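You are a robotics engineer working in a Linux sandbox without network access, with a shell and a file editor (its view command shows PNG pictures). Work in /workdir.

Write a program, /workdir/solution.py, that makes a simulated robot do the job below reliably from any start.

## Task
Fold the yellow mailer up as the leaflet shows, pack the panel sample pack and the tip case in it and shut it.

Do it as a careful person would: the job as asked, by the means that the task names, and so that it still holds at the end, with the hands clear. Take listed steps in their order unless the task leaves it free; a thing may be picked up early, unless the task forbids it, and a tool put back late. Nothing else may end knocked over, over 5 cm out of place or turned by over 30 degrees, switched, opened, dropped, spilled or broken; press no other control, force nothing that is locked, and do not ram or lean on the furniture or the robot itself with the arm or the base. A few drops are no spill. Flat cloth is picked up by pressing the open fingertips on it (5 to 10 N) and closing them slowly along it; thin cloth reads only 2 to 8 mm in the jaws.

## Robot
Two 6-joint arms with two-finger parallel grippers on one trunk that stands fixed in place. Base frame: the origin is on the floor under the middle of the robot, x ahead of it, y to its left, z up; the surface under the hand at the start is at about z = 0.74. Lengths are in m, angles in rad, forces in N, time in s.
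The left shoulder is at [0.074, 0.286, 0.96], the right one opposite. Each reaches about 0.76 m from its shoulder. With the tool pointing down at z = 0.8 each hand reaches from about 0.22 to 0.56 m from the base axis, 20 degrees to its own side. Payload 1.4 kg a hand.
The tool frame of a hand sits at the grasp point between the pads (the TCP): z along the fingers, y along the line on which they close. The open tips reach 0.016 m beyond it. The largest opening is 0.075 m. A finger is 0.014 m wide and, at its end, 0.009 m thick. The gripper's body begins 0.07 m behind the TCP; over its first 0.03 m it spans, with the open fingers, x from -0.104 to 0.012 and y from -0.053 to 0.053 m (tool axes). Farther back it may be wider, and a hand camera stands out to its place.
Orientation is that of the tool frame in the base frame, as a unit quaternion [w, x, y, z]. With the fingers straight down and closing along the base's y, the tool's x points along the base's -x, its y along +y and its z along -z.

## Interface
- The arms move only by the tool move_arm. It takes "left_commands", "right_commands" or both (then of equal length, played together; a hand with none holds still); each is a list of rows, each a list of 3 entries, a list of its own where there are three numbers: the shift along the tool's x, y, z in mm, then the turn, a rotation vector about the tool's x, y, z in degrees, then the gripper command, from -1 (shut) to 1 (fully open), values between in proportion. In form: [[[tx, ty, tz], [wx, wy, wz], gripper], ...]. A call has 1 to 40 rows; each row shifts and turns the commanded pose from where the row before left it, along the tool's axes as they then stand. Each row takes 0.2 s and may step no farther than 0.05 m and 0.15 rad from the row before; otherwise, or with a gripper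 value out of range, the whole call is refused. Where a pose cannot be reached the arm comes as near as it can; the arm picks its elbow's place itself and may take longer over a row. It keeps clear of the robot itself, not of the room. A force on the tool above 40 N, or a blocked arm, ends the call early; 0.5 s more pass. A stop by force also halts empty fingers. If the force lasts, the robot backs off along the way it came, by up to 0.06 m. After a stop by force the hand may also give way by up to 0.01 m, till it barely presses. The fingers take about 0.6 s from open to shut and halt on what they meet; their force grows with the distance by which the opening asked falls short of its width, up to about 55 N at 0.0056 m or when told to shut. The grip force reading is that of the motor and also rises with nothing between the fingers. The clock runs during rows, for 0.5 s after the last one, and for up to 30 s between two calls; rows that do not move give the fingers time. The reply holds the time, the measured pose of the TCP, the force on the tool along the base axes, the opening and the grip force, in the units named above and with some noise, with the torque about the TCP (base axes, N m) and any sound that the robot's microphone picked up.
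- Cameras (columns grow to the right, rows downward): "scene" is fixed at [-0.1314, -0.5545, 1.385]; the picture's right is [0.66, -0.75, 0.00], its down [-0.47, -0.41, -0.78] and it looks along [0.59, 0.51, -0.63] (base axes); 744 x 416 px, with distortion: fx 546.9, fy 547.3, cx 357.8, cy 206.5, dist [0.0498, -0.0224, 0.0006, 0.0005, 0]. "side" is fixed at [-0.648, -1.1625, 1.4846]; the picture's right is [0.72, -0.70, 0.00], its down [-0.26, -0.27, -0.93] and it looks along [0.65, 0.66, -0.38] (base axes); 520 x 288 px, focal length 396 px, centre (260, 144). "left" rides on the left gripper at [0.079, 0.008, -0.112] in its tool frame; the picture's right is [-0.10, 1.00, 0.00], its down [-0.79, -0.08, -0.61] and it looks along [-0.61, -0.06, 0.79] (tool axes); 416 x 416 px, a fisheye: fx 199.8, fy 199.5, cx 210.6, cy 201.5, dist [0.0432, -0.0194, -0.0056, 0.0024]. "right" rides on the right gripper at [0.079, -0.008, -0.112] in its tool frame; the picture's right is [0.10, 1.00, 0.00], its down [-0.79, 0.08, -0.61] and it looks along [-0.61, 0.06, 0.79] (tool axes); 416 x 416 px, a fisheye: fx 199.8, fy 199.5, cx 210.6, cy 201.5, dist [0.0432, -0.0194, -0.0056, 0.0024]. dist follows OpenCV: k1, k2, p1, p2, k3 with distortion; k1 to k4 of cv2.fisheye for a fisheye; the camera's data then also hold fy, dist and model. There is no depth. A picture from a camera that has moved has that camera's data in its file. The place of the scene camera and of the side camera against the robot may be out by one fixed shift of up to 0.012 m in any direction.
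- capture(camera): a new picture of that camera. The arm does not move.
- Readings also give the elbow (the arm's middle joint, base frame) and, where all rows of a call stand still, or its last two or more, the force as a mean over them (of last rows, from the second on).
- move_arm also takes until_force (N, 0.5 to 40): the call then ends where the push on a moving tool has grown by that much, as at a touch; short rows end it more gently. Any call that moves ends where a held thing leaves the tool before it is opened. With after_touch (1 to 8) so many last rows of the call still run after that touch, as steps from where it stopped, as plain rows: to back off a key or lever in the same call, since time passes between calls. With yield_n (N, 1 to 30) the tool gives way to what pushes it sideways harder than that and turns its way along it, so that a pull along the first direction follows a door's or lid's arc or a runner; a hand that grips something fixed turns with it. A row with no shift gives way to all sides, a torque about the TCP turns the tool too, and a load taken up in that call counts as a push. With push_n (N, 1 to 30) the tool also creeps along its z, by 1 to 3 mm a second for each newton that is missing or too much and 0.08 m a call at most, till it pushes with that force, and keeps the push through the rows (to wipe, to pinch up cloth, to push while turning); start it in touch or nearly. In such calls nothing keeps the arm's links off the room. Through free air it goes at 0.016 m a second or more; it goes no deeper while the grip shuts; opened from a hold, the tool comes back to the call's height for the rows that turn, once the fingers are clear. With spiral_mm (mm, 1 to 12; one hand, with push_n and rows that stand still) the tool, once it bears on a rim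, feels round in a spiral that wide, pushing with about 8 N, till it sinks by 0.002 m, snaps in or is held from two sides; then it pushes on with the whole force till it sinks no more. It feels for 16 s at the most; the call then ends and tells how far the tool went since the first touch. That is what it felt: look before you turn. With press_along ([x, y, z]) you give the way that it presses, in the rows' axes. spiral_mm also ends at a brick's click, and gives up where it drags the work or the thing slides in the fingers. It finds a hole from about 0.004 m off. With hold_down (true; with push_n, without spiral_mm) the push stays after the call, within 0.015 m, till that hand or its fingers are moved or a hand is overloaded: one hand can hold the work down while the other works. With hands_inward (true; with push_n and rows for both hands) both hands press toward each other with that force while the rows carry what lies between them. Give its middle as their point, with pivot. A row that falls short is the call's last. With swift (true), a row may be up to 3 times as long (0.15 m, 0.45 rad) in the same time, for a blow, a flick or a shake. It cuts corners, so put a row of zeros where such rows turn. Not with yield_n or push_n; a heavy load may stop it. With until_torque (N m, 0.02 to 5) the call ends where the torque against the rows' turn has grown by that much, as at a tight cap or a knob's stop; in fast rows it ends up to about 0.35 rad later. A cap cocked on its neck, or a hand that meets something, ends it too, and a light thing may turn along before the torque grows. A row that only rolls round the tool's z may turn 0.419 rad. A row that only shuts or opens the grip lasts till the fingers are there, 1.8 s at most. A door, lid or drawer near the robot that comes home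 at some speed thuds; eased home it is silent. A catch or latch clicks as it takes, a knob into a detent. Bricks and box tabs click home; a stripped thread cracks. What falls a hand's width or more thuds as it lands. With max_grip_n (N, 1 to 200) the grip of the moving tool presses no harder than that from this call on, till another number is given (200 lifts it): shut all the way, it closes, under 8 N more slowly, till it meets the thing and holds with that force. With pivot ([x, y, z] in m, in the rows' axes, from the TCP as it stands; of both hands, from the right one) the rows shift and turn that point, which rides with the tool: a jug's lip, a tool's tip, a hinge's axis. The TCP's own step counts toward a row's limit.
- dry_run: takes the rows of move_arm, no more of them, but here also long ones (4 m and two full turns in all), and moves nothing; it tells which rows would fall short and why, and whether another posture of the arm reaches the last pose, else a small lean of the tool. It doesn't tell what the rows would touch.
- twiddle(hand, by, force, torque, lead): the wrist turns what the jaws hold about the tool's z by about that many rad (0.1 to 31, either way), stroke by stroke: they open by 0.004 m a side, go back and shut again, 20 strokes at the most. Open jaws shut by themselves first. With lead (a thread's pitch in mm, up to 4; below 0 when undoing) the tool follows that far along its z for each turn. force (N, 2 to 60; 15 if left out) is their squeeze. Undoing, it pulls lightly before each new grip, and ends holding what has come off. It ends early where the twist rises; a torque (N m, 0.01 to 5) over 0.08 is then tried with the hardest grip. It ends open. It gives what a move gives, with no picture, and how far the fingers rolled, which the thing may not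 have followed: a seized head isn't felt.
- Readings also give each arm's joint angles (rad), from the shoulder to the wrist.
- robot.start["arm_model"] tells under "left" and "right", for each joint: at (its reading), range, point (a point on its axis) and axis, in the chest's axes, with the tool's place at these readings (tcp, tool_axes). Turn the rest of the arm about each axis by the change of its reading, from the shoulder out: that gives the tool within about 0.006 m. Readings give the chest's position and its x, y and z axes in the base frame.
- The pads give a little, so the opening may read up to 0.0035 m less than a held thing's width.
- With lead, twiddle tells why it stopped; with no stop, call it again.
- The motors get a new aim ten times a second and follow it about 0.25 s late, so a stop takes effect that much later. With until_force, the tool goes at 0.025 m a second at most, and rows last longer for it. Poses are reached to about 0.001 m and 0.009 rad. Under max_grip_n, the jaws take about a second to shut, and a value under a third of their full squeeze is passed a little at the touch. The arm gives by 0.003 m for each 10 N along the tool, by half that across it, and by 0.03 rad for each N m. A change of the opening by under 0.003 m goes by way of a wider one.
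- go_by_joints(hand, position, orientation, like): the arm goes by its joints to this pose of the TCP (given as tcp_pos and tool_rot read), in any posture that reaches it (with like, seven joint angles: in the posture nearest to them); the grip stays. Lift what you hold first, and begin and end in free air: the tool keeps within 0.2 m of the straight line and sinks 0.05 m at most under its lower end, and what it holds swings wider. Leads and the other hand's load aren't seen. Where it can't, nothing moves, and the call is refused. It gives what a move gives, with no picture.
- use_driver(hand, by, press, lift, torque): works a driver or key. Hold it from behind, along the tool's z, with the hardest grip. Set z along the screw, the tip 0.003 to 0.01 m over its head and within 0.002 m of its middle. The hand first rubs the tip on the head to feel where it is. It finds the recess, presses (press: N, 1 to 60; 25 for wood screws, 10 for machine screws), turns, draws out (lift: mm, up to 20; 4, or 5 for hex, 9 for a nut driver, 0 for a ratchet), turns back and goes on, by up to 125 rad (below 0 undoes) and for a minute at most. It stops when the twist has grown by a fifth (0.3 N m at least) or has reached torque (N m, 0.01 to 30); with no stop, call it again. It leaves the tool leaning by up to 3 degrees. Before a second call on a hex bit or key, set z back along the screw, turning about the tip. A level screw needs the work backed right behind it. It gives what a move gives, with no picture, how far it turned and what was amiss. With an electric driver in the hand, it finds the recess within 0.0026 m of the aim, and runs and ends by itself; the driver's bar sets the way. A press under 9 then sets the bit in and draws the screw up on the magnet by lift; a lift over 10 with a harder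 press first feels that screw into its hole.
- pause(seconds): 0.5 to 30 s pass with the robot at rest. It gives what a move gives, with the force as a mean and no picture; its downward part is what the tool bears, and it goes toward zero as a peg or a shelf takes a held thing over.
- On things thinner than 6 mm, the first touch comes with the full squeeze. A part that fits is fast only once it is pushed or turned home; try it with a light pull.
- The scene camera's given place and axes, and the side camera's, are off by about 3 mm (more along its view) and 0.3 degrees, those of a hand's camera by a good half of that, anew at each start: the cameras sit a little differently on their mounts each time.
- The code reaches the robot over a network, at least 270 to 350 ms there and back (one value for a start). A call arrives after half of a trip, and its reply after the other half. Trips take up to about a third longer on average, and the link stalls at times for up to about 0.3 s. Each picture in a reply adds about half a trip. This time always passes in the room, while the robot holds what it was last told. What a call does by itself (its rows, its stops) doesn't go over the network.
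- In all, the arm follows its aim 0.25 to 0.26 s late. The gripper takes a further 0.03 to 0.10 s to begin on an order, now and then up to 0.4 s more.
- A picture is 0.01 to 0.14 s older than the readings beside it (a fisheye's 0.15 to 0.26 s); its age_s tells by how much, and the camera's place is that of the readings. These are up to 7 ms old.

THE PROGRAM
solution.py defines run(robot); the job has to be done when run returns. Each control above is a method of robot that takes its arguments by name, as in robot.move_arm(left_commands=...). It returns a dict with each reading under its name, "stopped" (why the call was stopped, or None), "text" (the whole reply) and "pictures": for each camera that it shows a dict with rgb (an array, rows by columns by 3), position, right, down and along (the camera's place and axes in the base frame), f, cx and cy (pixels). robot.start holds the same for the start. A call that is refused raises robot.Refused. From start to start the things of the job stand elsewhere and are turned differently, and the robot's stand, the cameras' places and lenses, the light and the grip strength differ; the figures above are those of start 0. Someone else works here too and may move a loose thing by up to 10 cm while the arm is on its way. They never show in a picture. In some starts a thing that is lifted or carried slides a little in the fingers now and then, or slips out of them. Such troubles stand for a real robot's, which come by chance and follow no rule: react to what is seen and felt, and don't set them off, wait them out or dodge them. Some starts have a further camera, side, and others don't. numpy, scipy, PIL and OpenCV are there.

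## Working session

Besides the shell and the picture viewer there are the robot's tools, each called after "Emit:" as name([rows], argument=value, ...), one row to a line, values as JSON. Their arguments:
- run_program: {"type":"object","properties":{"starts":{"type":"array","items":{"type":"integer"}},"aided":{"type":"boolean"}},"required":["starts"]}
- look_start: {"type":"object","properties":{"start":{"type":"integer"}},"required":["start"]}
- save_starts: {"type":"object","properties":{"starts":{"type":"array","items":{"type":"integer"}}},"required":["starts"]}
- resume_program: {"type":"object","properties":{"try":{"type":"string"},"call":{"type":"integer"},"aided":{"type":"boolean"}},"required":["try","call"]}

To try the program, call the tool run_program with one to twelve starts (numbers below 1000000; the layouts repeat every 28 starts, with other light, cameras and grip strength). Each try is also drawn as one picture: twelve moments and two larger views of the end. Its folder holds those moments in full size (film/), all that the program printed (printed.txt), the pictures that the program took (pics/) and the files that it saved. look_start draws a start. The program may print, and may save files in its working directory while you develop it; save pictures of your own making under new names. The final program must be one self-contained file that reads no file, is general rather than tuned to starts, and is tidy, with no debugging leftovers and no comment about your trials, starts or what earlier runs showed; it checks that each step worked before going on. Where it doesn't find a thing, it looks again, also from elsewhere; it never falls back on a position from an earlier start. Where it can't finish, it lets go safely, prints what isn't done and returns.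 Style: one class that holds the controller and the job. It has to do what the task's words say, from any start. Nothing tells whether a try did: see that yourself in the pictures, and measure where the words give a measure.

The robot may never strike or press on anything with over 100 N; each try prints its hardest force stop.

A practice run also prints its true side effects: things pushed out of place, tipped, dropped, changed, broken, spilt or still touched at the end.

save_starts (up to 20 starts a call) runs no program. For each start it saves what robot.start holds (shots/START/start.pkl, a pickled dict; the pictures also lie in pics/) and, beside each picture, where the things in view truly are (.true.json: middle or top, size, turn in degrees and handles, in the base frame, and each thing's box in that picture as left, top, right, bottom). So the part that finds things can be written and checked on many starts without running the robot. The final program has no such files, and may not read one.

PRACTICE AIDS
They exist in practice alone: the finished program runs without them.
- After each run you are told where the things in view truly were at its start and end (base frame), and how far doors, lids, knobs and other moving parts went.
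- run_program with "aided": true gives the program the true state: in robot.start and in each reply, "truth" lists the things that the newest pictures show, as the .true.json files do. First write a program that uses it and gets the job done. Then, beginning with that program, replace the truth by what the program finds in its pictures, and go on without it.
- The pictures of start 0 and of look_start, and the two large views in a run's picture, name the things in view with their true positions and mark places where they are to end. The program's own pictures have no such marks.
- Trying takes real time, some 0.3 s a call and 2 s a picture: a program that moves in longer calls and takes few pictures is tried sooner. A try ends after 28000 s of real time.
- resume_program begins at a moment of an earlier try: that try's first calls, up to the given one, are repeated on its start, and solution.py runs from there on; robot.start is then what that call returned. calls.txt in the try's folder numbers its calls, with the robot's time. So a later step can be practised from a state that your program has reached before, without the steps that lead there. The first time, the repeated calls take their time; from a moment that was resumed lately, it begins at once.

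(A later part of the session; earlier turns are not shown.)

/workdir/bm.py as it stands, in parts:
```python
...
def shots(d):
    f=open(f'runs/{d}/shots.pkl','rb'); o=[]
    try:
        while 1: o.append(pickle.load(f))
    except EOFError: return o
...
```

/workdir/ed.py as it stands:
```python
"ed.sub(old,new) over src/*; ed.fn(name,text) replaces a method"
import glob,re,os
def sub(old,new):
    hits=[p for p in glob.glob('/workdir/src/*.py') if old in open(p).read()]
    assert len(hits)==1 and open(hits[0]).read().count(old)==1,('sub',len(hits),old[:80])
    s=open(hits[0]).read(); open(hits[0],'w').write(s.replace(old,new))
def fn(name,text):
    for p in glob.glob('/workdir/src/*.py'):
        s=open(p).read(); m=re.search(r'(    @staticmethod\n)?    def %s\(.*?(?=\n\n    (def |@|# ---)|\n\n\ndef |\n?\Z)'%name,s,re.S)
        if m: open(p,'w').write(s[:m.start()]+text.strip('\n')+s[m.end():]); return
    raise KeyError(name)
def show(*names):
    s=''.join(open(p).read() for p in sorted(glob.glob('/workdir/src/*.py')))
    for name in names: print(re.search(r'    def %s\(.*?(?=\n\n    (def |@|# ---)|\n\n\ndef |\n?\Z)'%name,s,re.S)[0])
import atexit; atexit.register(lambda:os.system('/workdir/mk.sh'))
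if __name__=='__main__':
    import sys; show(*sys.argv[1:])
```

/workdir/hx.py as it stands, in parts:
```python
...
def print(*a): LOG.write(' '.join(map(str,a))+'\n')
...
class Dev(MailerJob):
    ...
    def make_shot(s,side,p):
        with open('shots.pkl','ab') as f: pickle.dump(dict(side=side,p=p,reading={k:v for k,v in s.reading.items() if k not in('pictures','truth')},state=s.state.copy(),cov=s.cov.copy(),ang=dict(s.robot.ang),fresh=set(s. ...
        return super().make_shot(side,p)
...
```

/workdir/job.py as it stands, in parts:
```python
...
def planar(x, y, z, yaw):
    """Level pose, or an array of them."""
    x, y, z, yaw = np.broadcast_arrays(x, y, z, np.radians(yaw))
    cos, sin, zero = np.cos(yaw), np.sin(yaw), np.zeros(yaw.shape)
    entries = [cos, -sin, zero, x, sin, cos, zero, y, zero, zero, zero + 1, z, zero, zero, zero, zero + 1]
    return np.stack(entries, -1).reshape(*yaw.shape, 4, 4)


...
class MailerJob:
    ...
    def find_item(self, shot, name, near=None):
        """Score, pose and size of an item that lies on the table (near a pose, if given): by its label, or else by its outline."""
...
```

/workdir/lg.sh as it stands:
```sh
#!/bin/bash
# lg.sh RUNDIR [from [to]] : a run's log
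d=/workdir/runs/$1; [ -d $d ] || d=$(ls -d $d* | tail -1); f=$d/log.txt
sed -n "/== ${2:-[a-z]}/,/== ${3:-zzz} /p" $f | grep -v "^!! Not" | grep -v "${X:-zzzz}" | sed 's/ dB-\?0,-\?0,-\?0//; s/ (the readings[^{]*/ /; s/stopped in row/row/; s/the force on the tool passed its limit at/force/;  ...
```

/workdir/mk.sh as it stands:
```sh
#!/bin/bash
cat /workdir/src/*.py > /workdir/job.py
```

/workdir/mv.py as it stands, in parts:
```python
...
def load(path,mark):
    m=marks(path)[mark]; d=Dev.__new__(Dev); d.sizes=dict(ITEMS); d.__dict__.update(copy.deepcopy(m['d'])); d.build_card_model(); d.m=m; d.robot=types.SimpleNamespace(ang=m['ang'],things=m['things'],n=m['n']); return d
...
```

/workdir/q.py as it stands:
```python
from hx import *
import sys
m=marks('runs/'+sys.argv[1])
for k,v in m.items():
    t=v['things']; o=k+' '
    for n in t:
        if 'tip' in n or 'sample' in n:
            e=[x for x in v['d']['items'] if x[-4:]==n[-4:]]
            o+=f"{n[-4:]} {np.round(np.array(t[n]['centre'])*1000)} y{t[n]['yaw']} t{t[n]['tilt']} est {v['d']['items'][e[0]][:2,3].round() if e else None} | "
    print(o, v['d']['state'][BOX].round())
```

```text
truly, parts that move: yellow mailer left inner wall turns from 90 (shut) to 0 (open) degrees: 0 at the start, 0 to 0 on the way, 0 at the end; yellow mailer left wall top turns from 90 (shut) to 0 (open) degrees: 0 at the start, 0 to 0 on the way, 0 at the end; yellow mailer left outer wall turns from 90 (shut) to 0 (open) degrees: 0 at the start, 0 to 0 on the way, 0 at the end; yellow mailer left front ear turns from 90 (shut) to 0 (open) degrees: -0 at the start, -0 to -0 on the way, -0 at the end; yellow mailer left back ear turns from 90 (shut) to 0 (open) degrees: 0 at the start, 0 to 0 on the way, 0 at the end;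 yellow mailer back wall turns from 90 (shut) to 0 (open) degrees: -0 at the start, -0 to -0 on the way, -0 at the end; yellow mailer front wall turns from 90 (shut) to 0 (open) degrees: 0 at the start, 0 to 0 on the way, 0 at the end; yellow mailer right outer wall turns from 90 (shut) to 0 (open) degrees: -0 at the start, -0 to -0 on the way, -0 at the end
While raising the front wall: stopped in row 1 (right hand): the force on the tool passed 
While folding the back wall: the tip case has moved.
While folding the back wall: the sample pack has moved.
While folding the right back ear: the hand does not get down to the sample pack.
The mailer is folded, packed and shut.
 fm:1 rfw:9 fb:0 fbw:3 ffw:1 flbe:1 flfe:1 frbe:2 frfe:1 rrw:1 rlw:1 ptc:1 psp:1 frw:1 ftf:2 flw:1 sl:1

start 43: the program ran to its end; ended at 538 s after 221 calls; force stops 0; side effects: none; picture: runs/093_start43/film.png
truly, at the start (base frame, m): yellow mailer middle [0.277, -0.243, 0.743], turned 175.0 degrees; panel sample pack middle [0.375, 0.059, 0.749], turned -88.0 degrees; yellow mailer inside top [0.276, -0.247, 0.745], turned 175.0 degrees; tip case middle [0.583, -0.118, 0.748], turned -136.0 degrees; leaflet middle [0.449, -0.468, 0.873], turned -133.0 degrees; yellow mailer left back ear middle [0.377, -0.335, 0.745], turned to -0.0 degrees (shut 90.0, open 0.0); yellow mailer back wall middle [0.269, -0.327, 0.744], turned to -1.2 degrees (shut 90.0, open 0.0); yellow mailer left lid wing middle [0.359, -0.418, 0.745], turned to 0.3 degrees (shut 90.0, open 0.0); yellow mailer lid middle [0.261, -0.408, 0.745], turned to 0.1 degrees (shut 90.0, open 0.0); yellow mailer left outer wall middle [0.394, -0.255, 0.743], turned to -0.4 degrees (shut 90.0, open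 0.0); yellow mailer tuck flap middle [0.254, -0.486, 0.744], turned to -2.0 degrees (shut 90.0, open 0.0); yellow mailer left wall top middle [0.427, -0.258, 0.743], turned to 0.3 degrees (shut 90.0, open 0.0); yellow mailer right lid wing middle [0.163, -0.399, 0.745], turned to -0.0 degrees (shut 90.0, open 0.0); yellow mailer front wall middle [0.285, -0.161, 0.742], turned to 1.3 degrees (shut 90.0, open 0.0); yellow mailer right back ear middle [0.161, -0.315, 0.744], turned to -0.0 degrees (shut 90.0, open 0.0); yellow mailer left inner wall middle [0.459, -0.261, 0.744], turned to 1.5 degrees (shut 90.0, open 0.0)
truly, at the end (base frame, m): yellow mailer middle [0.468, -0.205, 0.746], turned 169.0 degrees; panel sample pack middle [0.375, 0.059, 0.749], turned -88.0 degrees; yellow mailer inside top [0.467, -0.209, 0.748], turned 169.0 degrees; tip case middle [0.617, -0.071, 0.748], turned -121.0 degrees; yellow mailer right lid wing middle [0.34, -0.35, 0.75], turned to 0.3 degrees (shut 90.0, open 0.0); yellow mailer right back ear middle [0.346, -0.266, 0.749], turned to 0.3 degrees (shut 90.0, open 0.0); driver card middle [0.12, -0.495, 0.76], turned -130.0 degrees; yellow mailer right inner wall middle [0.288, -0.171, 0.745], turned to 0.1 degrees (shut 90.0, open 0.0); yellow mailer right wall top middle [0.32, -0.177, 0.745], turned to -0.1 degrees (shut 90.0, open 0.0); yellow mailer lid middle [0.437, -0.368, 0.751], turned to -0.8 degrees (shut 90.0, open 0.0); yellow mailer right outer wall middle [0.352, -0.183, 0.745], turned to 0.5 degrees (shut 90.0, open 0.0); yellow mailer tuck flap middle [0.422, -0.445, 0.752], turned to 0.0 degrees (shut 90.0, open 0.0); brake nut middle [0.046, -0.442, 0.747], turned -135.0 degrees; yellow mailer back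 wall middle [0.452, -0.288, 0.75], turned to -2.3 degrees (shut 90.0, open 0.0); wire spool middle [0.053, -0.548, 0.757], turned -135.0 degrees; yellow mailer right front ear middle [0.377, -0.105, 0.742], turned to 0.9 degrees (shut 90.0, open 0.0)
truly, parts that move: yellow mailer left back ear turns from 90 (shut) to 0 (open) degrees: -0 at the start, -0 to -0 on the way, -0 at the end; yellow mailer back wall turns from 90 (shut) to 0 (open) degrees: -1.2 at the start, -1.2 to -1.1 on the way, -1.1 at the end; yellow mailer left lid wing turns from 90 (shut) to 0 (open) degrees: 0.3 at the start, 0.1 to 0.3 on the way, 0.1 at the end; yellow mailer lid turns from 90 (shut) to 0 (open) degrees: 0.1 at the start, 0.1 to 0.1 on the way, 0.1 at the end; yellow mailer left outer wall turns from 90 (shut) to 0 (open) degrees: -0.4 at the start, -0.4 to -0.4 on the way, -0.4 at the end; yellow mailer tuck flap turns from 90 (shut) to 0 (open) degrees: -2 at the start, -2 to -2 on the way, -2 at the end; yellow mailer left wall top turns from 90 (shut) to 0 (open) degrees: 0.3 at the start, 0.3 to 0.3 on the way, 0.3 at the end; yellow mailer right lid wing turns from 90 (shut) to 0 (open) degrees: -0 at the start, -0 to -0 on the way, -0 at the end
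While finding the mailer: the mailer has moved.
While finding the mailer: the mailer has moved.
While finding the mailer: the mailer has moved.
While finding the mailer: the mailer has moved.
While finding the mailer: the mailer has moved.
Not done: finding the mailer, raising the front wall, freeing the blank, folding the back 
 fm:5

start 31: the program ran to its end; ended at 573 s after 231 calls; force stops 0; side effects: none; picture: runs/093_start31/film.png
truly, at the start (base frame, m): yellow mailer middle [0.36, -0.335, 0.742], turned -141.0 degrees; panel sample pack middle [0.449, -0.022, 0.749], turned 42.0 degrees; yellow mailer inside top [0.363, -0.339, 0.744], turned -141.0 degrees; tip case middle [0.634, -0.064, 0.748], turned 105.0 degrees; yellow mailer right front ear middle [0.224, -0.34, 0.742], turned to 0.4 degrees (shut 90.0, open 0.0); yellow mailer right outer wall middle [0.269, -0.41, 0.742], turned to 0.4 degrees (shut 90.0, open 0.0); yellow mailer front wall middle [0.308, -0.271, 0.742], turned to 0.0 degrees (shut 90.0, open 0.0); yellow mailer right wall top middle [0.243, -0.43, 0.742], turned to 0.0 degrees (shut 90.0, open 0.0); yellow mailer right inner wall middle [0.218, -0.45, 0.741], turned to 0.0 degrees (shut 90.0, open 0.0); yellow mailer left front ear middle [0.393, -0.203, 0.743], turned to -0.0 degrees (shut 90.0, open 0.0); yellow mailer right back ear middle [0.327, -0.468, 0.742], turned to 0.4 degrees (shut 90.0, open 0.0); brake nut middle [0.152, -0.477, 0.747], turned -135.0 degrees; yellow mailer back wall middle [0.413, -0.401, 0.742], turned to 0.0 degrees (shut 90.0, open 0.0); driver card middle [0.226, -0.53, 0.76], turned -130.0 degrees; yellow mailer left outer wall middle [0.452, -0.261, 0.743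], turned to -0.1 degrees (shut 90.0, open 0.0); brake disc middle [0.057, -0.431, 0.744], turned -135.0 degrees
truly, at the end (base frame, m): yellow mailer middle [0.317, -0.302, 0.742], turned -98.0 degrees; panel sample pack middle [0.449, -0.022, 0.749], turned 42.0 degrees; yellow mailer inside top [0.321, -0.303, 0.744], turned -98.0 degrees; tip case middle [0.616, 0.02, 0.748], turned 82.0 degrees; yellow mailer front wall middle [0.245, -0.293, 0.765], turned to 51.2 degrees (shut 90.0, open 0.0); yellow mailer right front ear middle [0.231, -0.401, 0.763], turned to 0.4 degrees (shut 90.0, open 0.0); yellow mailer right outer wall middle [0.301, -0.419, 0.742], turned to 0.6 degrees (shut 90.0, open 0.0); yellow mailer left front ear middle [0.257, -0.185, 0.763], turned to -7.6 degrees (shut 90.0, open 0.0); yellow mailer right wall top middle [0.297, -0.452, 0.742], turned to 0.0 degrees (shut 90.0, open 0.0); brake nut middle [0.152, -0.477, 0.747], turned -135.0 degrees; yellow mailer right inner wall middle [0.293, -0.484, 0.742], turned to 0.0 degrees (shut 90.0, open 0.0); yellow mailer back wall middle [0.4, -0.313, 0.742], turned to -0.0 degrees (shut 90.0, open 0.0); yellow mailer right back ear middle [0.384, -0.421, 0.742], turned to 0.8 degrees (shut 90.0, open 0.0); driver card middle [0.226, -0.53, 0.76], turned -130.0 degrees; yellow mailer left outer wall middle [0.332, -0.185, 0.744], turned to 0.7 degrees (shut 90.0, open 0.0); brake disc middle [0.057, -0.431, 0.744], turned -135.0 degrees
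truly, parts that move: yellow mailer right front ear turns from 90 (shut) to 0 (open) degrees: 0.4 at the start, 0.4 to 0.5 on the way, 0.5 at the end; yellow mailer right outer wall turns from 90 (shut) to 0 (open) degrees: 0.4 at the start, 0.4 to 0.6 on the way, 0.6 at the end; yellow mailer front wall turns from 90 (shut) to 0 (open) degrees: 0 at the start, 0 to 0 on the way, 0 at the end; yellow mailer right wall top turns from 90 (shut) to 0 (open) degrees: 0 at the start, 0 to 0 on the way, 0 at the end; yellow mailer right inner wall turns from 90 (shut) to 0 (open) degrees: 0 at the start, 0 to 0 on the way, 0 at the end; yellow mailer left front ear turns from 90 (shut) to 0 (open) degrees: -0 at the start, -0 to -0 on the way, -0 at the end; yellow mailer right back ear turns from 90 (shut) to 0 (open) degrees: 0.4 at the start, 0.4 to 0.5 on the way, 0.5 at the end; yellow mailer back wall turns from 90 (shut) to 0 (open) degrees: 0 at the start, 0 to 0.5 on the way, 0.4 at the end
While folding the back wall: the mailer has caught on something.
While folding the back wall: the mailer has caught on something.
While folding the back wall: the mailer has caught on something.
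While folding the back wall: the mailer has caught on something.
While folding the back wall: the mailer has caught on something.
Not done: folding the back wall, folding the front wall, folding the left back ear, foldin
 fm:1 rfw:2 fb:1 fbw:5

start 37: the program ran to its end; ended at 1384 s after 616 calls; force stops 1, the hardest at 45 N; side effects: none; picture: runs/093_start37/film.png
truly, at the start (base frame, m): yellow mailer middle [0.316, -0.138, 0.741], turned -108.0 degrees; panel sample pack middle [0.489, 0.114, 0.749], turned -43.0 degrees; yellow mailer inside top [0.319, -0.139, 0.743], turned -108.0 degrees; tip case middle [0.663, -0.067, 0.748], turned 39.0 degrees; yellow mailer left front ear middle [0.271, -0.009, 0.741], turned to -0.0 degrees (shut 90.0, open 0.0); yellow mailer right back ear middle [0.361, -0.266, 0.741], turned to 0.0 degrees (shut 90.0, open 0.0); yellow mailer right outer wall middle [0.28, -0.25, 0.741], turned to -0.0 degrees (shut 90.0, open 0.0); yellow mailer back wall middle [0.395, -0.163, 0.741], turned to -0.0 degrees (shut 90.0, open 0.0); yellow mailer right wall top middle [0.27, -0.281, 0.741], turned to 0.0 degrees (shut 90.0, open 0.0); yellow mailer left wall top middle [0.362, 0.006, 0.741], turned to 0.0 degrees (shut 90.0, open 0.0); yellow mailer left inner wall middle [0.372, 0.037, 0.741], turned to 0.0 degrees (shut 90.0, open 0.0); yellow mailer left outer wall middle [0.352, -0.025, 0.741], turned to -0.0 degrees (shut 90.0, open 0.0); yellow mailer right inner wall middle [0.26, -0.312, 0.741], turned to 0.0 degrees (shut 90.0, open 0.0); yellow mailer right lid wing middle [0.444, -0.282, 0.741], turned to 0.0 degrees (shut 90.0, open 0.0); yellow mailer right front ear middle [0.204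, -0.216, 0.741], turned to -0.0 degrees (shut 90.0, open 0.0); yellow mailer front wall middle [0.236, -0.112, 0.741], turned to 0.0 degrees (shut 90.0, open 0.0)
truly, at the end (base frame, m): yellow mailer middle [0.428, -0.159, 0.741], turned -90.0 degrees; panel sample pack middle [0.413, -0.166, 0.752], turned -88.0 degrees; yellow mailer inside top [0.432, -0.159, 0.743], turned -90.0 degrees; tip case middle [0.465, -0.164, 0.751], turned 91.0 degrees; driver card middle [0.191, -0.424, 0.76], turned -130.0 degrees; yellow mailer right wall top middle [0.428, -0.244, 0.801], turned to 85.7 degrees (shut 90.0, open 0.0); yellow mailer right front ear middle [0.395, -0.245, 0.772], turned to 89.4 degrees (shut 90.0, open 0.0); brake nut middle [0.117, -0.371, 0.747], turned -135.0 degrees; wire spool middle [0.124, -0.477, 0.757], turned -135.0 degrees; yellow mailer right outer wall middle [0.428, -0.248, 0.771], turned to 89.5 degrees (shut 90.0, open 0.0); yellow mailer right lid wing middle [0.431, -0.233, 0.777], turned to 98.8 degrees (shut 90.0, open 0.0); yellow mailer right inner wall middle [0.428, -0.241, 0.772], turned to 93.6 degrees (shut 90.0, open 0.0); yellow mailer front wall middle [0.37, -0.16, 0.771], turned to 83.6 degrees (shut 90.0, open 0.0); yellow mailer tuck flap middle [0.377, -0.16, 0.77], turned to 86.0 degrees (shut 90.0, open 0.0); yellow mailer lid middle [0.43, -0.159, 0.798], turned to 93.2 degrees (shut 90.0, open 0.0); yellow mailer right back ear middle [0.459, -0.244, 0.77], turned to 89.5 degrees (shut 90.0, open 0.0)
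truly, parts that move: yellow mailer left front ear turns from 90 (shut) to 0 (open) degrees: -0 at the start, -0 to -0 on the way, 0 at the end; yellow mailer right back ear turns from 90 (shut) to 0 (open) degrees: 0 at the start, 0 to 0 on the way, 0 at the end; yellow mailer right outer wall turns from 90 (shut) to 0 (open) degrees: -0 at the start, -0 to -0 on the way, -0 at the end; yellow mailer back wall turns from 90 (shut) to 0 (open) degrees: -0 at the start, -0 to -0 on the way, -0 at the end; yellow mailer right wall top turns from 90 (shut) to 0 (open) degrees: 0 at the start, 0 to 0 on the way, 0 at the end; yellow mailer left wall top turns from 90 (shut) to 0 (open) degrees: 0 at the start, 0 to 0 on the way, 0 at the end; yellow mailer left inner wall turns from 90 (shut) to 0 (open) degrees: 0 at the start, 0 to 0 on the way, 0 at the end; yellow mailer left outer wall turns from 90 (shut) to 0 (open) degrees: -0 at the start, -0 to -0 on the way, 0 at the end
While rolling the right wall: stopped in row 11 (right hand): the force on the tool passed
The mailer is folded, packed and shut.
 fm:1 rfw:4 fb:0 fbw:1 ffw:1 flbe:1 flfe:1 frbe:1 frfe:1 rrw:2 rlw:1 ptc:1 psp:1 frw:1 ftf:1 flw:1 sl:1

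start 51: the program ran to its end; ended at 1455 s after 680 calls; force stops 0; side effects: none; picture: runs/093_start51/film.png
truly, at the start (base frame, m): yellow mailer middle [0.296, -0.217, 0.741], turned 12.0 degrees; panel sample pack middle [0.584, -0.087, 0.749], turned 38.0 degrees; yellow mailer inside top [0.295, -0.213, 0.743], turned 12.0 degrees; tip case middle [0.492, 0.032, 0.748], turned 39.0 degrees; yellow mailer tuck flap middle [0.243, 0.021, 0.741], turned to -0.0 degrees (shut 90.0, open 0.0); yellow mailer lid middle [0.26, -0.056, 0.741], turned to -0.0 degrees (shut 90.0, open 0.0); yellow mailer right lid wing middle [0.356, -0.034, 0.741], turned to 0.0 degrees (shut 90.0, open 0.0); yellow mailer left lid wing middle [0.164, -0.077, 0.741], turned to 0.0 degrees (shut 90.0, open 0.0); yellow mailer back wall middle [0.278, -0.136, 0.741], turned to -0.0 degrees (shut 90.0, open 0.0); yellow mailer right back ear middle [0.384, -0.114, 0.741], turned to 0.0 degrees (shut 90.0, open 0.0); yellow mailer front wall middle [0.314, -0.299, 0.741], turned to 0.0 degrees (shut 90.0, open 0.0); yellow mailer left back ear middle [0.172, -0.161, 0.741], turned to 0.0 degrees (shut 90.0, open 0.0); yellow mailer left front ear middle [0.208, -0.321, 0.741], turned to -0.0 degrees (shut 90.0, open 0.0); yellow mailer left outer wall middle [0.181, -0.243, 0.741], turned to -0.0 degrees (shut 90.0, open 0.0); yellow mailer right front ear middle [0.42, -0.274, 0.741], turned to -0.0 degrees (shut 90.0, open 0.0); yellow mailer right outer wall middle [0.411, -0.192, 0.741], turned to -0.0 degrees (shut 90.0, open 0.0)
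truly, at the end (base frame, m): yellow mailer middle [0.406, -0.163, 0.741], turned -87.0 degrees; panel sample pack middle [0.391, -0.166, 0.752], turned 94.0 degrees; yellow mailer inside top [0.41, -0.162, 0.743], turned -87.0 degrees; tip case middle [0.441, -0.164, 0.751], turned 91.0 degrees; yellow mailer right wall top middle [0.41, -0.248, 0.801], turned to 87.4 degrees (shut 90.0, open 0.0); yellow mailer right front ear middle [0.377, -0.249, 0.772], turned to 89.4 degrees (shut 90.0, open 0.0); driver card middle [0.156, -0.46, 0.76], turned -130.0 degrees; yellow mailer right outer wall middle [0.41, -0.251, 0.771], turned to 89.5 degrees (shut 90.0, open 0.0); yellow mailer right lid wing middle [0.411, -0.236, 0.777], turned to 98.7 degrees (shut 90.0, open 0.0); yellow mailer right inner wall middle [0.41, -0.244, 0.772], turned to 91.9 degrees (shut 90.0, open 0.0); brake nut middle [0.081, -0.407, 0.747], turned -135.0 degrees; yellow mailer front wall middle [0.349, -0.165, 0.771], turned to 85.2 degrees (shut 90.0, open 0.0); yellow mailer lid middle [0.407, -0.163, 0.798], turned to 92.6 degrees (shut 90.0, open 0.0); yellow mailer tuck flap middle [0.355, -0.165, 0.77], turned to 86.6 degrees (shut 90.0, open 0.0); yellow mailer right back ear middle [0.44, -0.246, 0.77], turned to 89.5 degrees (shut 90.0, open 0.0); wire spool middle [0.088, -0.513, 0.757], turned -135.0 degrees
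truly, parts that move: yellow mailer tuck flap turns from 90 (shut) to 0 (open) degrees: -0 at the start, -0 to -0 on the way, -0 at the end; yellow mailer lid turns from 90 (shut) to 0 (open) degrees: -0 at the start, -0 to -0 on the way, -0 at the end; yellow mailer right lid wing turns from 90 (shut) to 0 (open) degrees: 0 at the start, 0 to 0 on the way, 0 at the end; yellow mailer left lid wing turns from 90 (shut) to 0 (open) degrees: 0 at the start, 0 to 0 on the way, 0 at the end; yellow mailer back wall turns from 90 (shut) to 0 (open) degrees: -0 at the start, -0 to -0 on the way, -0 at the end; yellow mailer right back ear turns from 90 (shut) to 0 (open) degrees: 0 at the start, 0 to 0 on the way, 0 at the end; yellow mailer front wall turns from 90 (shut) to 0 (open) degrees: 0 at the start, 0 to 0 on the way, 0 at the end; yellow mailer left back ear turns from 90 (shut) to 0 (open) degrees: 0 at the start, 0 to 0 on the way, -0 at the end
While packing the sample pack: the sample pack has moved.
While packing the sample pack: the sample pack is not in the right hand.
The mailer is folded, packed and shut.
 fm:1 rfw:3 fb:0 fbw:1 ffw:1 flbe:1 flfe:1 frbe:1 frfe:1 rrw:1 rlw:1 ptc:1 psp:5 frw:1 ftf:1 flw:1 sl:1
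```

```bash
cd /workdir && python3 q.py 093_start49 | cut -c1-170 | awk 'NR>5' ; W=200 ./lg.sh 093_start49 ptc | head -40; python3 q.py 093_start30 | cut -c1-170 | tail -3
```

```text
rfw5 pack [477. -65. 749.] y-57.0 t0 est [467. -65.] | case [329.  -4. 748.] y-165.0 t0 est [322.  -3.] |  [ 234. -213.  740.  115.]
fb pack [477. -65. 749.] y-57.0 t0 est [467. -65.] | case [329.  -4. 748.] y-165.0 t0 est [322.  -3.] |  [ 230. -214.  740.  115.]
fbw pack [477. -65. 749.] y-57.0 t0 est [467. -65.] | case [329.  -4. 748.] y-165.0 t0 est [322.  -3.] |  [ 230. -214.  740.  115.]
ffw pack [ 283. -478.  749.] y-120.0 t0 est [ 276. -479.] | case [ 208. -389.  748.] y-180.0 t0 est [ 199. -389.] |  [ 372. -171.  740.  -85.]
flbe pack [ 283. -478.  749.] y-120.0 t0 est [ 276. -479.] | case [ 208. -389.  748.] y-180.0 t0 est [ 199. -389.] |  [ 374. -172.  740.  -85.]
flfe pack [ 283. -478.  749.] y-120.0 t0 est [ 276. -479.] | case [ 208. -389.  748.] y-180.0 t0 est [ 199. -389.] |  [ 344. -217.  740.  -89.]
frbe pack [ 283. -478.  749.] y-120.0 t0 est [ 276. -479.] | case [ 208. -389.  748.] y-180.0 t0 est [ 199. -389.] |  [ 347. -219.  740.  -90.]
frfe pack [ 283. -478.  749.] y-120.0 t0 est [ 276. -479.] | case [ 208. -389.  748.] y-180.0 t0 est [ 199. -389.] |  [353. -21. 740. -85.]
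rrw pack [ 283. -478.  749.] y-120.0 t0 est [ 276. -479.] | case [ 208. -389.  748.] y-180.0 t0 est [ 199. -389.] |  [357. -17. 740. -84.]
rrw2 pack [ 283. -478.  749.] y-120.0 t0 est [ 276. -479.] | case [ 208. -389.  748.] y-180.0 t0 est [ 199. -389.] |  [344. -74. 740. -92.]
rlw pack [ 283. -478.  749.] y-120.0 t0 est [ 276. -479.] | case [ 208. -389.  748.] y-180.0 t0 est [ 199. -389.] |  [357. -76. 740. -89.]
ptc pack [ 283. -478.  749.] y-120.0 t0 est [ 276. -479.] | case [ 208. -389.  748.] y-180.0 t0 est [ 199. -389.] |  [ 380. -198.  740.  -88.]
ptc2 pack [ 283. -478.  749.] y-120.0 t0 est [ 276. -479.] | case [ 208. -389.  748.] y-180.0 t0 est None |  [ 390. -175.  740. -108.]
ptc3 pack [ 283. -478.  749.] y-120.0 t0 est [ 276. -479.] | case [ 208. -389.  748.] y-180.0 t0 est None |  [ 388. -175.  740. -108.]
ptc4 pack [ 283. -478.  749.] y-120.0 t0 est [ 276. -479.] | case [ 208. -389.  748.] y-180.0 t0 est None |  [ 387. -155.  740.  -98.]
ptc5 pack [ 283. -478.  749.] y-120.0 t0 est [ 276. -479.] | case [ 208. -389.  748.] y-180.0 t0 est None |  [ 385. -134.  740.  -88.]
end pack [ 283. -478.  749.] y-120.0 t0 est [ 276. -479.] | case [ 208. -389.  748.] y-180.0 t0 est None |  [ 385. -152.  740.  -78.]
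== ptc call 574 t 1212 w 1472
placed w8.7 g50 #578 87,-8,35 ln-1,-33 F1,-3,9 
room pack 24 [ 392. -174.  740. -108.] #578 
!! the tip case is not where it was.
== ptc2 call 589 t 1244 w 1506
room pack 21 [ 390. -175.  740. -108.] #605 
!! the tip case is not where it was.
== ptc3 call 613 t 1295 w 1551
wall w8.8 g50 #637 -85,-8,34 ln0,-33 F-2,-4,0 
placed w8.8 g50 #639 -87,-8,34 ln0,-33 F-2,0,1 
room pack 25 [ 389. -158.  740.  -98.] #639 
!! the tip case is not where it was.
== ptc4 call 650 t 1378 w 1623
wall w8.5 g50 #676 -86,-7,35 ln0,-33 F4,4,2 
placed w8.5 g50 #678 -87,-8,36 ln0,-33 F-5,-2,2 
room pack 25 [ 386. -137.  740.  -88.] #678 
!! the tip case is not where it was.
== ptc5 call 689 t 1459 w 1694
wall w8.6 g50 #713 -85,-7,34 ln0,-33 F-3,-2,1 t-=88 i-=93
   see#715 watch wrong0.05 [(609, 0.051), (604, 0.051)] t+83/90 
placed w8.6 g50 #715 -87,-7,33 ln0,-33 F-6,0,3 
room pack 24 [ 383. -155.  740.  -78.] #715 
   see#718 watch wrong0.01  t+83/90 
!! the tip case is not where it was.
   see#723 watch  t+83/90 
   see#726 achieve  t+83/90 
== end call 727 t 1543 w 1763 rss 257
flw pack [ 375. -269.  752.] y78.0 t0 est [408.   7.] | case [ 416. -281.  751.] y-102.0 t0 est [ 435. -199.] |  [ 374. -269.  742. -101.]
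sl pack [ 400. -196.  752.] y115.0 t0 est [408.   7.] | case [ 440. -180.  752.] y-64.0 t0 est [ 435. -199.] |  [ 399. -188.  742.  -64.]
end pack [ 385. -169.  752.] y96.0 t0 est [408.   7.] | case [ 428. -167.  751.] y-84.0 t0 est [ 435. -199.] |  [ 393. -163.  742.  -83.]
```

```bash
cd /workdir && for s in 55 49 54 39 36 46 48 30 37 51; do echo "--$s"; grep -E "^== |STOP|SHORT|^!!|lack" runs/093_start$s/log.txt | awk '/^==/{k=$2;next}{print k": "$0}' | cut -c1-190 | grep -v "^end\|recover/let_go" | awk '{c[$1]++; if(c[$1]<4)print}'; done
```

```text
--55
fbw:   STOP#143 stopped in row 5 (left hand): the held thing left the tool; the commanded pose is now the measured one {stage/pick [-357, -68, 48] bend0.77 own27 room105 arm305}
fbw: !! While folding the back wall: stopped in row 5 (left hand): the held thing left the tool.
fbw2:   STOP#257 stopped in row 1 (right hand): the held thing left the tool; the commanded pose is now the measured one {crease_back/grip_front [48, -52, 17] bend2.09 own47 room68 arm336}
rrw:   STOP#439 stopped in row 12 (right hand): the held thing left the tool; the commanded pose is now the measured one {roll_side/pinch_side [85, -4, 18] bend2.07 own17 room69 arm50}
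sl: !! The mailer is folded, packed and shut.
--49
fm:   SHORT#18 right row 11: meet the robot's body; short by 0.004 m and 0.07 {calibrate/travel [2, 40, 114] bend2.31 own26 room141 arm370}
fm:   SHORT#19 right row 1: meet the robot's body; short by 0.004 m and 0.087 {calibrate/travel [2, 41, 113] bend2.32 own25 room138 arm371}
fm:   SHORT#21 right row 33: meet the robot's body; short by 0.014 m and 0.0 {calibrate/travel [3, 34, 123] bend2.27 own31 room146 arm320}
rfw:   STOP#103 stopped in row 6 (right hand): the force on the tool passed its limit at 52 N (the readings are from after the {raise_front/lever_front [-34, -82, 12] bend2.35 own47 room100 
fbw:   STOP#187 stopped in row 15 (right hand): the held thing left the tool; the commanded pose is now the measured one {bring/grip_front [-50, -52, 21] bend2.20 own38 room94 arm361}
fbw: lack 11 #242 
rrw:   SHORT#458 right row 4: meet the other arm; short by 0.004 m and 0.017 {roll_side/pinch_side [69, -5, 34] bend2.29 own14 room136 arm42}
rrw:   SHORT#459 right row 1: meet the other arm; short by 0.007 m and 0.035 {roll_side/pinch_side [68, -6, 33] bend2.30 own13 room136 arm42}
rrw:   SHORT#460 right row 1: meet the other arm; short by 0.009 m and 0.052 {roll_side/pinch_side [70, -6, 33] bend2.30 own13 room136 arm43}
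rlw:   STOP#558 stopped in row 13 (left hand): the held thing left the tool; the commanded pose is now the measured one {roll_side/pinch_side [-79, -9, 15] bend1.12 own20 room92 arm51}
ptc: !! While packing the tip case: the tip case is not where it was.
ptc2: !! While packing the tip case: the tip case is not where it was.
ptc3: !! While packing the tip case: the tip case is not where it was.
ptc4: !! While packing the tip case: the tip case is not where it was.
ptc5: !! While packing the tip case: the tip case is not where it was.
ptc5: !! Not done: packing the tip case, packing the sample pack, folding the right wing, folding the tuck flap, folding the left wing, shutting the lid
--54
rfw:   SHORT#53 right row 14: meet the robot's body; short by 0.001 m and 0.0 {shove/nudge [183, 32, 5] bend2.32 own17 room69 arm426}
rfw2:   SHORT#61 right row 7: meet the robot's body; short by 0.0 m and 0.0 {shove/nudge [234, 32, 3] bend2.34 own11 room44 arm447}
rfw2:   SHORT#62 right row 4: meet the robot's body; short by 0.004 m and 0.0 {shove/nudge [227, 32, 3] bend2.34 own11 room51 arm444}
rfw2:   SHORT#63 right row 2: meet the robot's body; short by 0.003 m and 0.0 {shove/nudge [212, 32, 3] bend2.34 own10 room59 arm440}
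fbw: !! While folding the back wall: the sample pack has moved.
fbw2:   SHORT#187 right row 6: meet the robot's body; short by 0.005 m and 0.0 {crease_back/let_go [-59, -73, 21] bend1.93 own-8 room205 arm212}
fbw2: lack 12 #200 dB2,-0,1 tilt4 
flbe: lack 15 #282 
rrw:   STOP#404 stopped in row 12 (right hand): the held thing left the tool; the commanded pose is now the measured one {roll_side/pinch_side [83, -3, 18] bend2.23 own30 room144 arm48}
rlw:   STOP#447 stopped in row 12 (left hand): the held thing left the tool; the commanded pose is now the measured one {roll_side/pinch_side [-81, -10, 14] bend1.01 own20 room170 arm51}
rlw:   STOP#466 stopped in row 4 (left hand): the force on the tool passed its limit at 43 N (the readings are from after the  {roll_side/pinch_side [-85, -7, 58] bend0.81 own25 room162 arm3
rlw: !! While rolling the left wall: stopped in row 4 (left hand): the force on the tool passed its limit at 43 N (the readings are from after the stop).
rlw2:   STOP#496 stopped in row 10 (left hand): the held thing left the tool; the commanded pose is now the measured one {roll_side/pinch_side [-82, -11, 14] bend0.97 own23 room167 arm50}
ftf: lack 16 #598 dB-3,-1,0 t-=91
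ftf2: lack 11 #639 
flw: lack 12 #690 
sl: !! The mailer is folded, packed and shut.
--39
fbw:   STOP#109 stopped in row 5 (right hand): the held thing left the tool; the commanded pose is now the measured one {stage/pick [-271, 5, 51] bend0.70 own23 room48 arm419}
fbw: !! While folding the back wall: stopped in row 5 (right hand): the held thing left the tool.
fbw2:   STOP#132 stopped in row 15 (right hand): the held thing left the tool; the commanded pose is now the measured one {bring/grip_front [50, -51, 21] bend1.51 own43 room40 arm297}
rrw:   SHORT#337 right row 4: meet the other arm; short by 0.007 m and 0.0 {pinch_side/rise [75, -7, 76] bend2.24 own45 room103 arm49}
rlw:   STOP#373 stopped in row 14 (left hand): the held thing left the tool; the commanded pose is now the measured one {roll_side/pinch_side [-82, -6, 21] bend1.06 own44 room78 arm49}
ptc2: !! While packing the tip case: the tip case is not in the right hand.
sl: !! The mailer is folded, packed and shut.
--36
fbw:   STOP#138 stopped in row 15 (right hand): the held thing left the tool; the commanded pose is now the measured one {bring/grip_front [51, -57, 18] bend1.93 own12 room177 arm251}
rlw:   STOP#374 stopped in row 11 (left hand): the held thing left the tool; the commanded pose is now the measured one {roll_side/pinch_side [-82, -11, 14] bend0.90 own34 room154 arm50}
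psp:   STOP#428 stopped in row 1 (right hand): the force on the tool passed its limit at 40 N (the readings are from after the {pack/set_down [6, -13, 21] bend1.81 own67 room55 arm370}
psp: !! While packing the sample pack: stopped in row 1 (right hand): the force on the tool passed its limit at 40 N (the readings are from after the stop).
flw: lack 12 #512 
flw:   SHORT#522 left  row 4: meet the robot's body; short by 0.01 m and 0.0 {park/let_go [-88, -45, 66] bend0.53 own-13 room190 arm55}
flw:   SHORT#523 left  row 1: meet the robot's body; short by 0.019 m and 0.035 {park/let_go [-88, -45, 66] bend0.53 own-13 room190 arm55}
sl:   STOP#565 stopped in row 1 (right hand): the held thing left the tool; the commanded pose is now the measured one {shut_lid/follow [-1, -23, 101] bend2.36 own46 room108 arm379}
sl: !! The mailer is folded, packed and shut.
--46
rlw:   STOP#389 stopped in row 12 (left hand): the held thing left the tool; the commanded pose is now the measured one {roll_side/pinch_side [-83, -8, 16] bend1.25 own54 room137 arm51}
sl:   STOP#567 stopped in row 1 (right hand): the held thing left the tool; the commanded pose is now the measured one {shut_lid/follow [1, -24, 102] bend2.35 own47 room118 arm357}
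sl: !! The mailer is folded, packed and shut.
--48
rfw:   SHORT#52 right row 3: meet the robot's body; short by 0.0 m and 0.0 {lever_front/touch_down [-36, -84, 0] bend2.15 own6 room220 arm319}
rfw:   SHORT#53 right row 1: meet the robot's body; short by 0.0 m and 0.0 {lever_front/touch_down [-36, -84, 0] bend2.15 own6 room220 arm319}
rfw:   SHORT#54 right row 1: meet the robot's body; short by 0.0 m and 0.0 {lever_front/touch_down [-36, -84, 0] bend2.15 own6 room220 arm319}
rfw4:   STOP#109 stopped in row 6 (right hand): the held thing left the tool; the commanded pose is now the measured one {raise_front/lever_front [-62, -81, 12] bend2.06 own14 room200 arm363
fbw:   STOP#207 stopped in row 15 (right hand): the held thing left the tool; the commanded pose is now the measured one {bring/grip_front [-61, -48, 24] bend1.82 own58 room188 arm265}
fbw:   SHORT#231 left  row 4: the arm is stretched; short by 0.011 m and 0.035 {crease_back/pin [-59, 100, 26] bend0.14 own-9 room59 arm75}
fbw:   SHORT#232 left  row 2: the arm is stretched; short by 0.006 m and 0.017 {pin/settle [-60, 100, 22] bend0.13 own-10 room59 arm75}
frbe: !! While folding the right back ear: the sample pack is not where it was.
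rlw:   STOP#474 stopped in row 10 (left hand): the held thing left the tool; the commanded pose is now the measured one {roll_side/pinch_side [-84, -8, 18] bend0.85 own31 room143 arm51}
sl: !! The mailer is folded, packed and shut.
--30
rfw4:   STOP#89 stopped in row 4 (right hand): the held thing left the tool; the commanded pose is now the measured one {raise_front/lever_front [-36, -82, 8] bend2.27 own33 room78 arm389}
rfw5:   STOP#105 stopped in row 1 (right hand): the force on the tool passed its limit at 40 N (the readings are from after the {raise_front/lever_front [35, -84, 1] bend2.44 own18 room74 ar
rfw5: !! While raising the front wall: stopped in row 1 (right hand): the force on the tool passed its limit at 40 N (the readings are from after the stop).
fbw: !! While folding the back wall: the tip case has moved.
fbw2: !! While folding the back wall: the sample pack has moved.
fbw3: lack 10 #209 
frbe: !! While folding the right back ear: the hand does not get down to the sample pack.
frbe2: lack 19 #388 
frbe2: lack 18 #398 
rlw:   STOP#517 stopped in row 12 (left hand): the held thing left the tool; the commanded pose is now the measured one {roll_side/pinch_side [-81, -5, 20] bend0.88 own33 room47 arm48}
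ftf: lack 14 #624 
ftf2: lack 16 #665 
ftf2: lack 12 #690 
ftf2:   SHORT#693 left  row 2: the arm is stretched; short by 0.004 m and 0.035 {fold_tuck/grip_lid [-117, 71, 167] bend0.29 own-0 room11 arm266}
flw:   SHORT#742 left  row 4: meet the robot's body; short by 0.005 m and 0.0 {park/let_go [-85, -49, 69] bend0.57 own-17 room66 arm63}
flw:   SHORT#743 left  row 1: meet the robot's body; short by 0.012 m and 0.035 {park/let_go [-84, -48, 74] bend0.56 own-16 room66 arm65}
sl: !! The mailer is folded, packed and shut.
--37
fbw:   STOP#132 stopped in row 15 (right hand): the held thing left the tool; the commanded pose is now the measured one {bring/grip_front [-63, -51, 26] bend1.44 own57 room203 arm238}
rrw:   STOP#334 stopped in row 11 (right hand): the force on the tool passed its limit at 45 N (the readings are from after th {roll_side/pinch_side [87, -3, 17] bend2.32 own29 room85 arm49}
rrw: !! While rolling the right wall: stopped in row 11 (right hand): the force on the tool passed its limit at 45 N (the readings are from after the stop).
rlw:   STOP#419 stopped in row 11 (left hand): the held thing left the tool; the commanded pose is now the measured one {roll_side/pinch_side [-85, -5, 19] bend1.42 own49 room182 arm51}
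sl:   STOP#600 stopped in row 4 (right hand): the held thing left the tool; the commanded pose is now the measured one {shut_lid/follow [0, -22, 106] bend2.26 own58 room101 arm396}
sl: !! The mailer is folded, packed and shut.
--51
rlw:   STOP#371 stopped in row 13 (left hand): the held thing left the tool; the commanded pose is now the measured one {roll_side/pinch_side [-80, -5, 16] bend1.26 own43 room93 arm48}
psp: !! While packing the sample pack: the sample pack has moved.
psp3: !! While packing the sample pack: the sample pack is not in the right hand.
sl: !! The mailer is folded, packed and shut.
```

```bash
cd /workdir && cat bm.py | head -30; cat > q2.py <<'E'
from hx import *
import sys
run=sys.argv[1]; ns=[int(a) for a in sys.argv[2:]]
f=open(f'runs/{run}/shots.pkl','rb'); L=[]
try:
    while 1: L.append(pickle.load(f))
except EOFError: pass
ims=[]
for n in ns:
    s=min(L,key=lambda s:abs(s['n']-n)); im=cv2.resize(s['p']['rgb'][...,::-1].copy(),None,fx=1.1,fy=1.1); cv2.putText(im,f"{s['n']} {s['by'][-3:]}",(3,14),0,.42,(0,0,255)); ims.append(im)
print([ (s['n'],s['by'][-2]) for s in L if ns[0]-3<=s['n']<=ns[-1]+3])
while len(ims)%3: ims.append(ims[0]*0)
cv2.imwrite('v/m.png',np.vstack([np.hstack(ims[i:i+3]) for i in range(0,len(ims),3)]))
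E
python3 q2.py 093_start49 584 592 608
```

```text
import pickle,sys,cv2,numpy as np
from hx import *
from mv import *
def shots(d):
    f=open(f'runs/{d}/shots.pkl','rb'); o=[]
    try:
        while 1: o.append(pickle.load(f))
    except EOFError: return o
if __name__=='__main__':
  for run in ('089_start1','089_start13','089_start0'):
    S=shots(run); d=load('runs/'+run,'fbw'); X=np.arange(120,181,3); Z=np.arange(755,870,3); A=np.zeros((len(X),len(Z))); N=A.copy()
    for s in S[16:]:
        d.reading=s['reading']; d.state=s['state']; d.mounts=s['mounts']; d.holding={}
        sh=MailerJob.make_shot(d,s['side'],s['p']); v=inverse(d.camera(sh)); g=np.log(cv2.GaussianBlur(sh['rgb'].mean(2),(0,0),1)+10); g=np.minimum(np.hypot(cv2.Sobel(g,-1,1,0),cv2.Sobel(g,-1,0,1)),.6)
        P=apply(v,lattice(X,np.arange(-380,380,20),Z)); px=d.project(sh,P); ok=(P[...,2]>.4*np.linalg.norm(P,axis=-1))&(np.linalg.norm(px-208,axis=-1)<195)
        A+=(d.lookup(g,px)*ok).sum(1); N+=ok.sum(1)
    A/=N+200
    for lo,hi in ((755,815),(820,870)):
        B=A*((Z>=lo)&(Z<=hi)); o=np.argsort(-B.ravel())[:4]; builtins.print(run,[(int(X[i//len(Z)]),int(Z[i%len(Z)]),round(float(B.ravel()[i]),2)) for i in o])
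[(581, 'look'), (584, 'pick'), (586, 'look'), (589, 'recover'), (591, 'pack'), (594, 'pack'), (596, 'pack'), (598, 'pack'), (601, 'pack'), (603, 'pack'), (605, 'pack'), (608, 'pick'), (610, 'look')]
```

View /workdir/v/m.png

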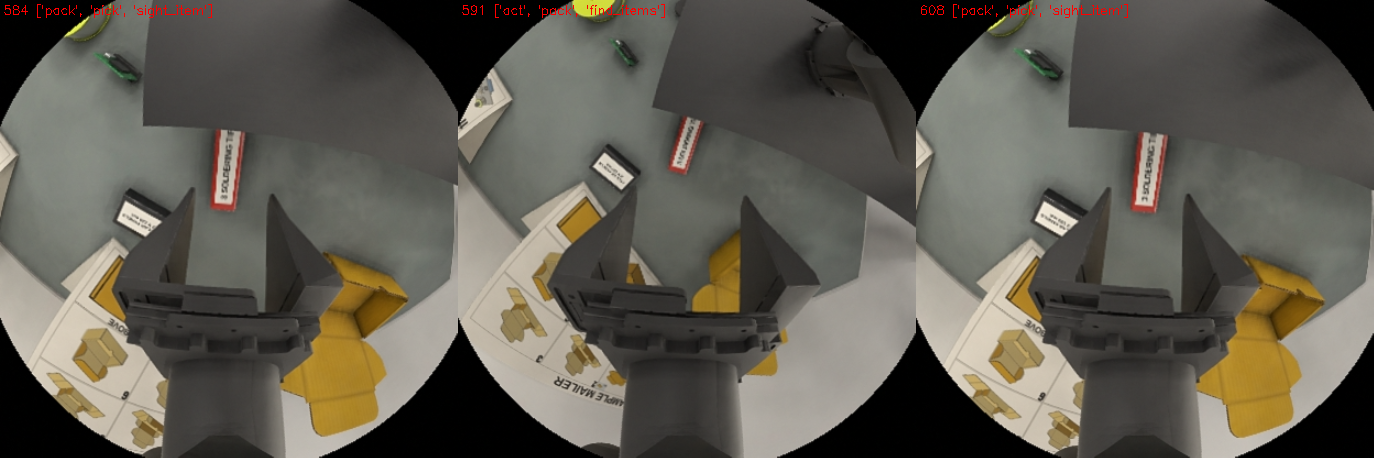

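```bash
cd /workdir && python3 ed.py make_shot snap refine lookup; cat > q3.py <<'E'
from hx import *
from mv import *
from bm import shots
import sys
S=shots('093_start49'); d=load('runs/093_start49','ptc'); ims=[]
for s in S:
    if s['n'] in (584,591,608):
        d.reading=s['reading']; d.state=s['state']; d.mounts=s['mounts']; d.holding={}
        sh=MailerJob.make_shot(d,s['side'],s['p'])
        r=d.find_item(sh,'tip case',planar(199,-389,740,0)); builtins.print(s['n'],r and (r[0],r[1][:2,3]))
        im=sh['rgb'][...,::-1].astype('u1').copy(); im[sh['hidden']]=im[sh['hidden']]//2+np.array([100,0,0],'u1'); ims.append(im)
cv2.imwrite('v/m.png',np.hstack(ims))
E
python3 q3.py
```

```text
    def make_shot(self, side, picture):
        """A hand camera's picture with all that is needed to measure in it."""
        joints = self.joints(side)
        axes = Rotation.from_matrix(np.c_[picture["right"], picture["down"], picture["along"]]).as_matrix()
        self.mounts[side].append(inverse(self.forward(side, joints)) @ frame(axes, np.array(picture["position"]) * 1000))
        rgb = picture["rgb"].astype("f4")
        shot = {"side": side, "joints": joints, "torques": self.weight_torques(side, joints), "rgb": rgb,
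                "lens": picture, "mount": self.mount(side), "error": np.zeros(6)}
        shot["hidden"] = self.robot_mask(shot)
        chroma = np.minimum(rgb[..., 0], rgb[..., 1]) - rgb[..., 2]
        shot["card"] = (chroma > .3 * rgb.max(2) + 6) & (rgb[..., 0] > rgb[..., 1])
        plain = ~ndimage.binary_fill_holes((rgb.min(2) < .45 * rgb.max(2)) | (rgb.max(2) < 45) & ~shot["hidden"] | shot["card"])
        shot["evidence"] = np.where(shot["hidden"], 0, np.where(shot["card"], 1, -1 * plain)).astype("f4")
        shot["yellow"] = cv2.GaussianBlur(chroma, (0, 0), .6) / (np.median(chroma[shot["card"]]) if shot["card"].any() else 100)
        return shot
    def snap(self, side):
        return self.make_shot(side, self.robot.capture(camera=HAND[side])["pictures"][HAND[side]])
    def refine(score, places, step):
        """From a coarse grid of places (x, y, z, yaw), close in on the one that scores best."""
        for _ in range(6):
            scores = np.concatenate([score(part) for part in np.array_split(places, len(places) // 2000 + 1)])
            best, step = places[np.argsort(-scores)[:12]], step / 2
            places = best[:, None] + step * lattice((-1, 0, 1), (-1, 0, 1), 0, (-1, 0, 1)).reshape(-1, 4)
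            places = np.unique(places.reshape(-1, 4), axis=0)
        return best[0], scores.max()
    def lookup(image, pixels):
        column, row = (np.minimum(np.maximum(pixels[..., k] + .5, 0), image.shape[1 - k] - 1).astype(int) for k in (0, 1))
        return image[row, column]
584 None
591 None
608 None
```

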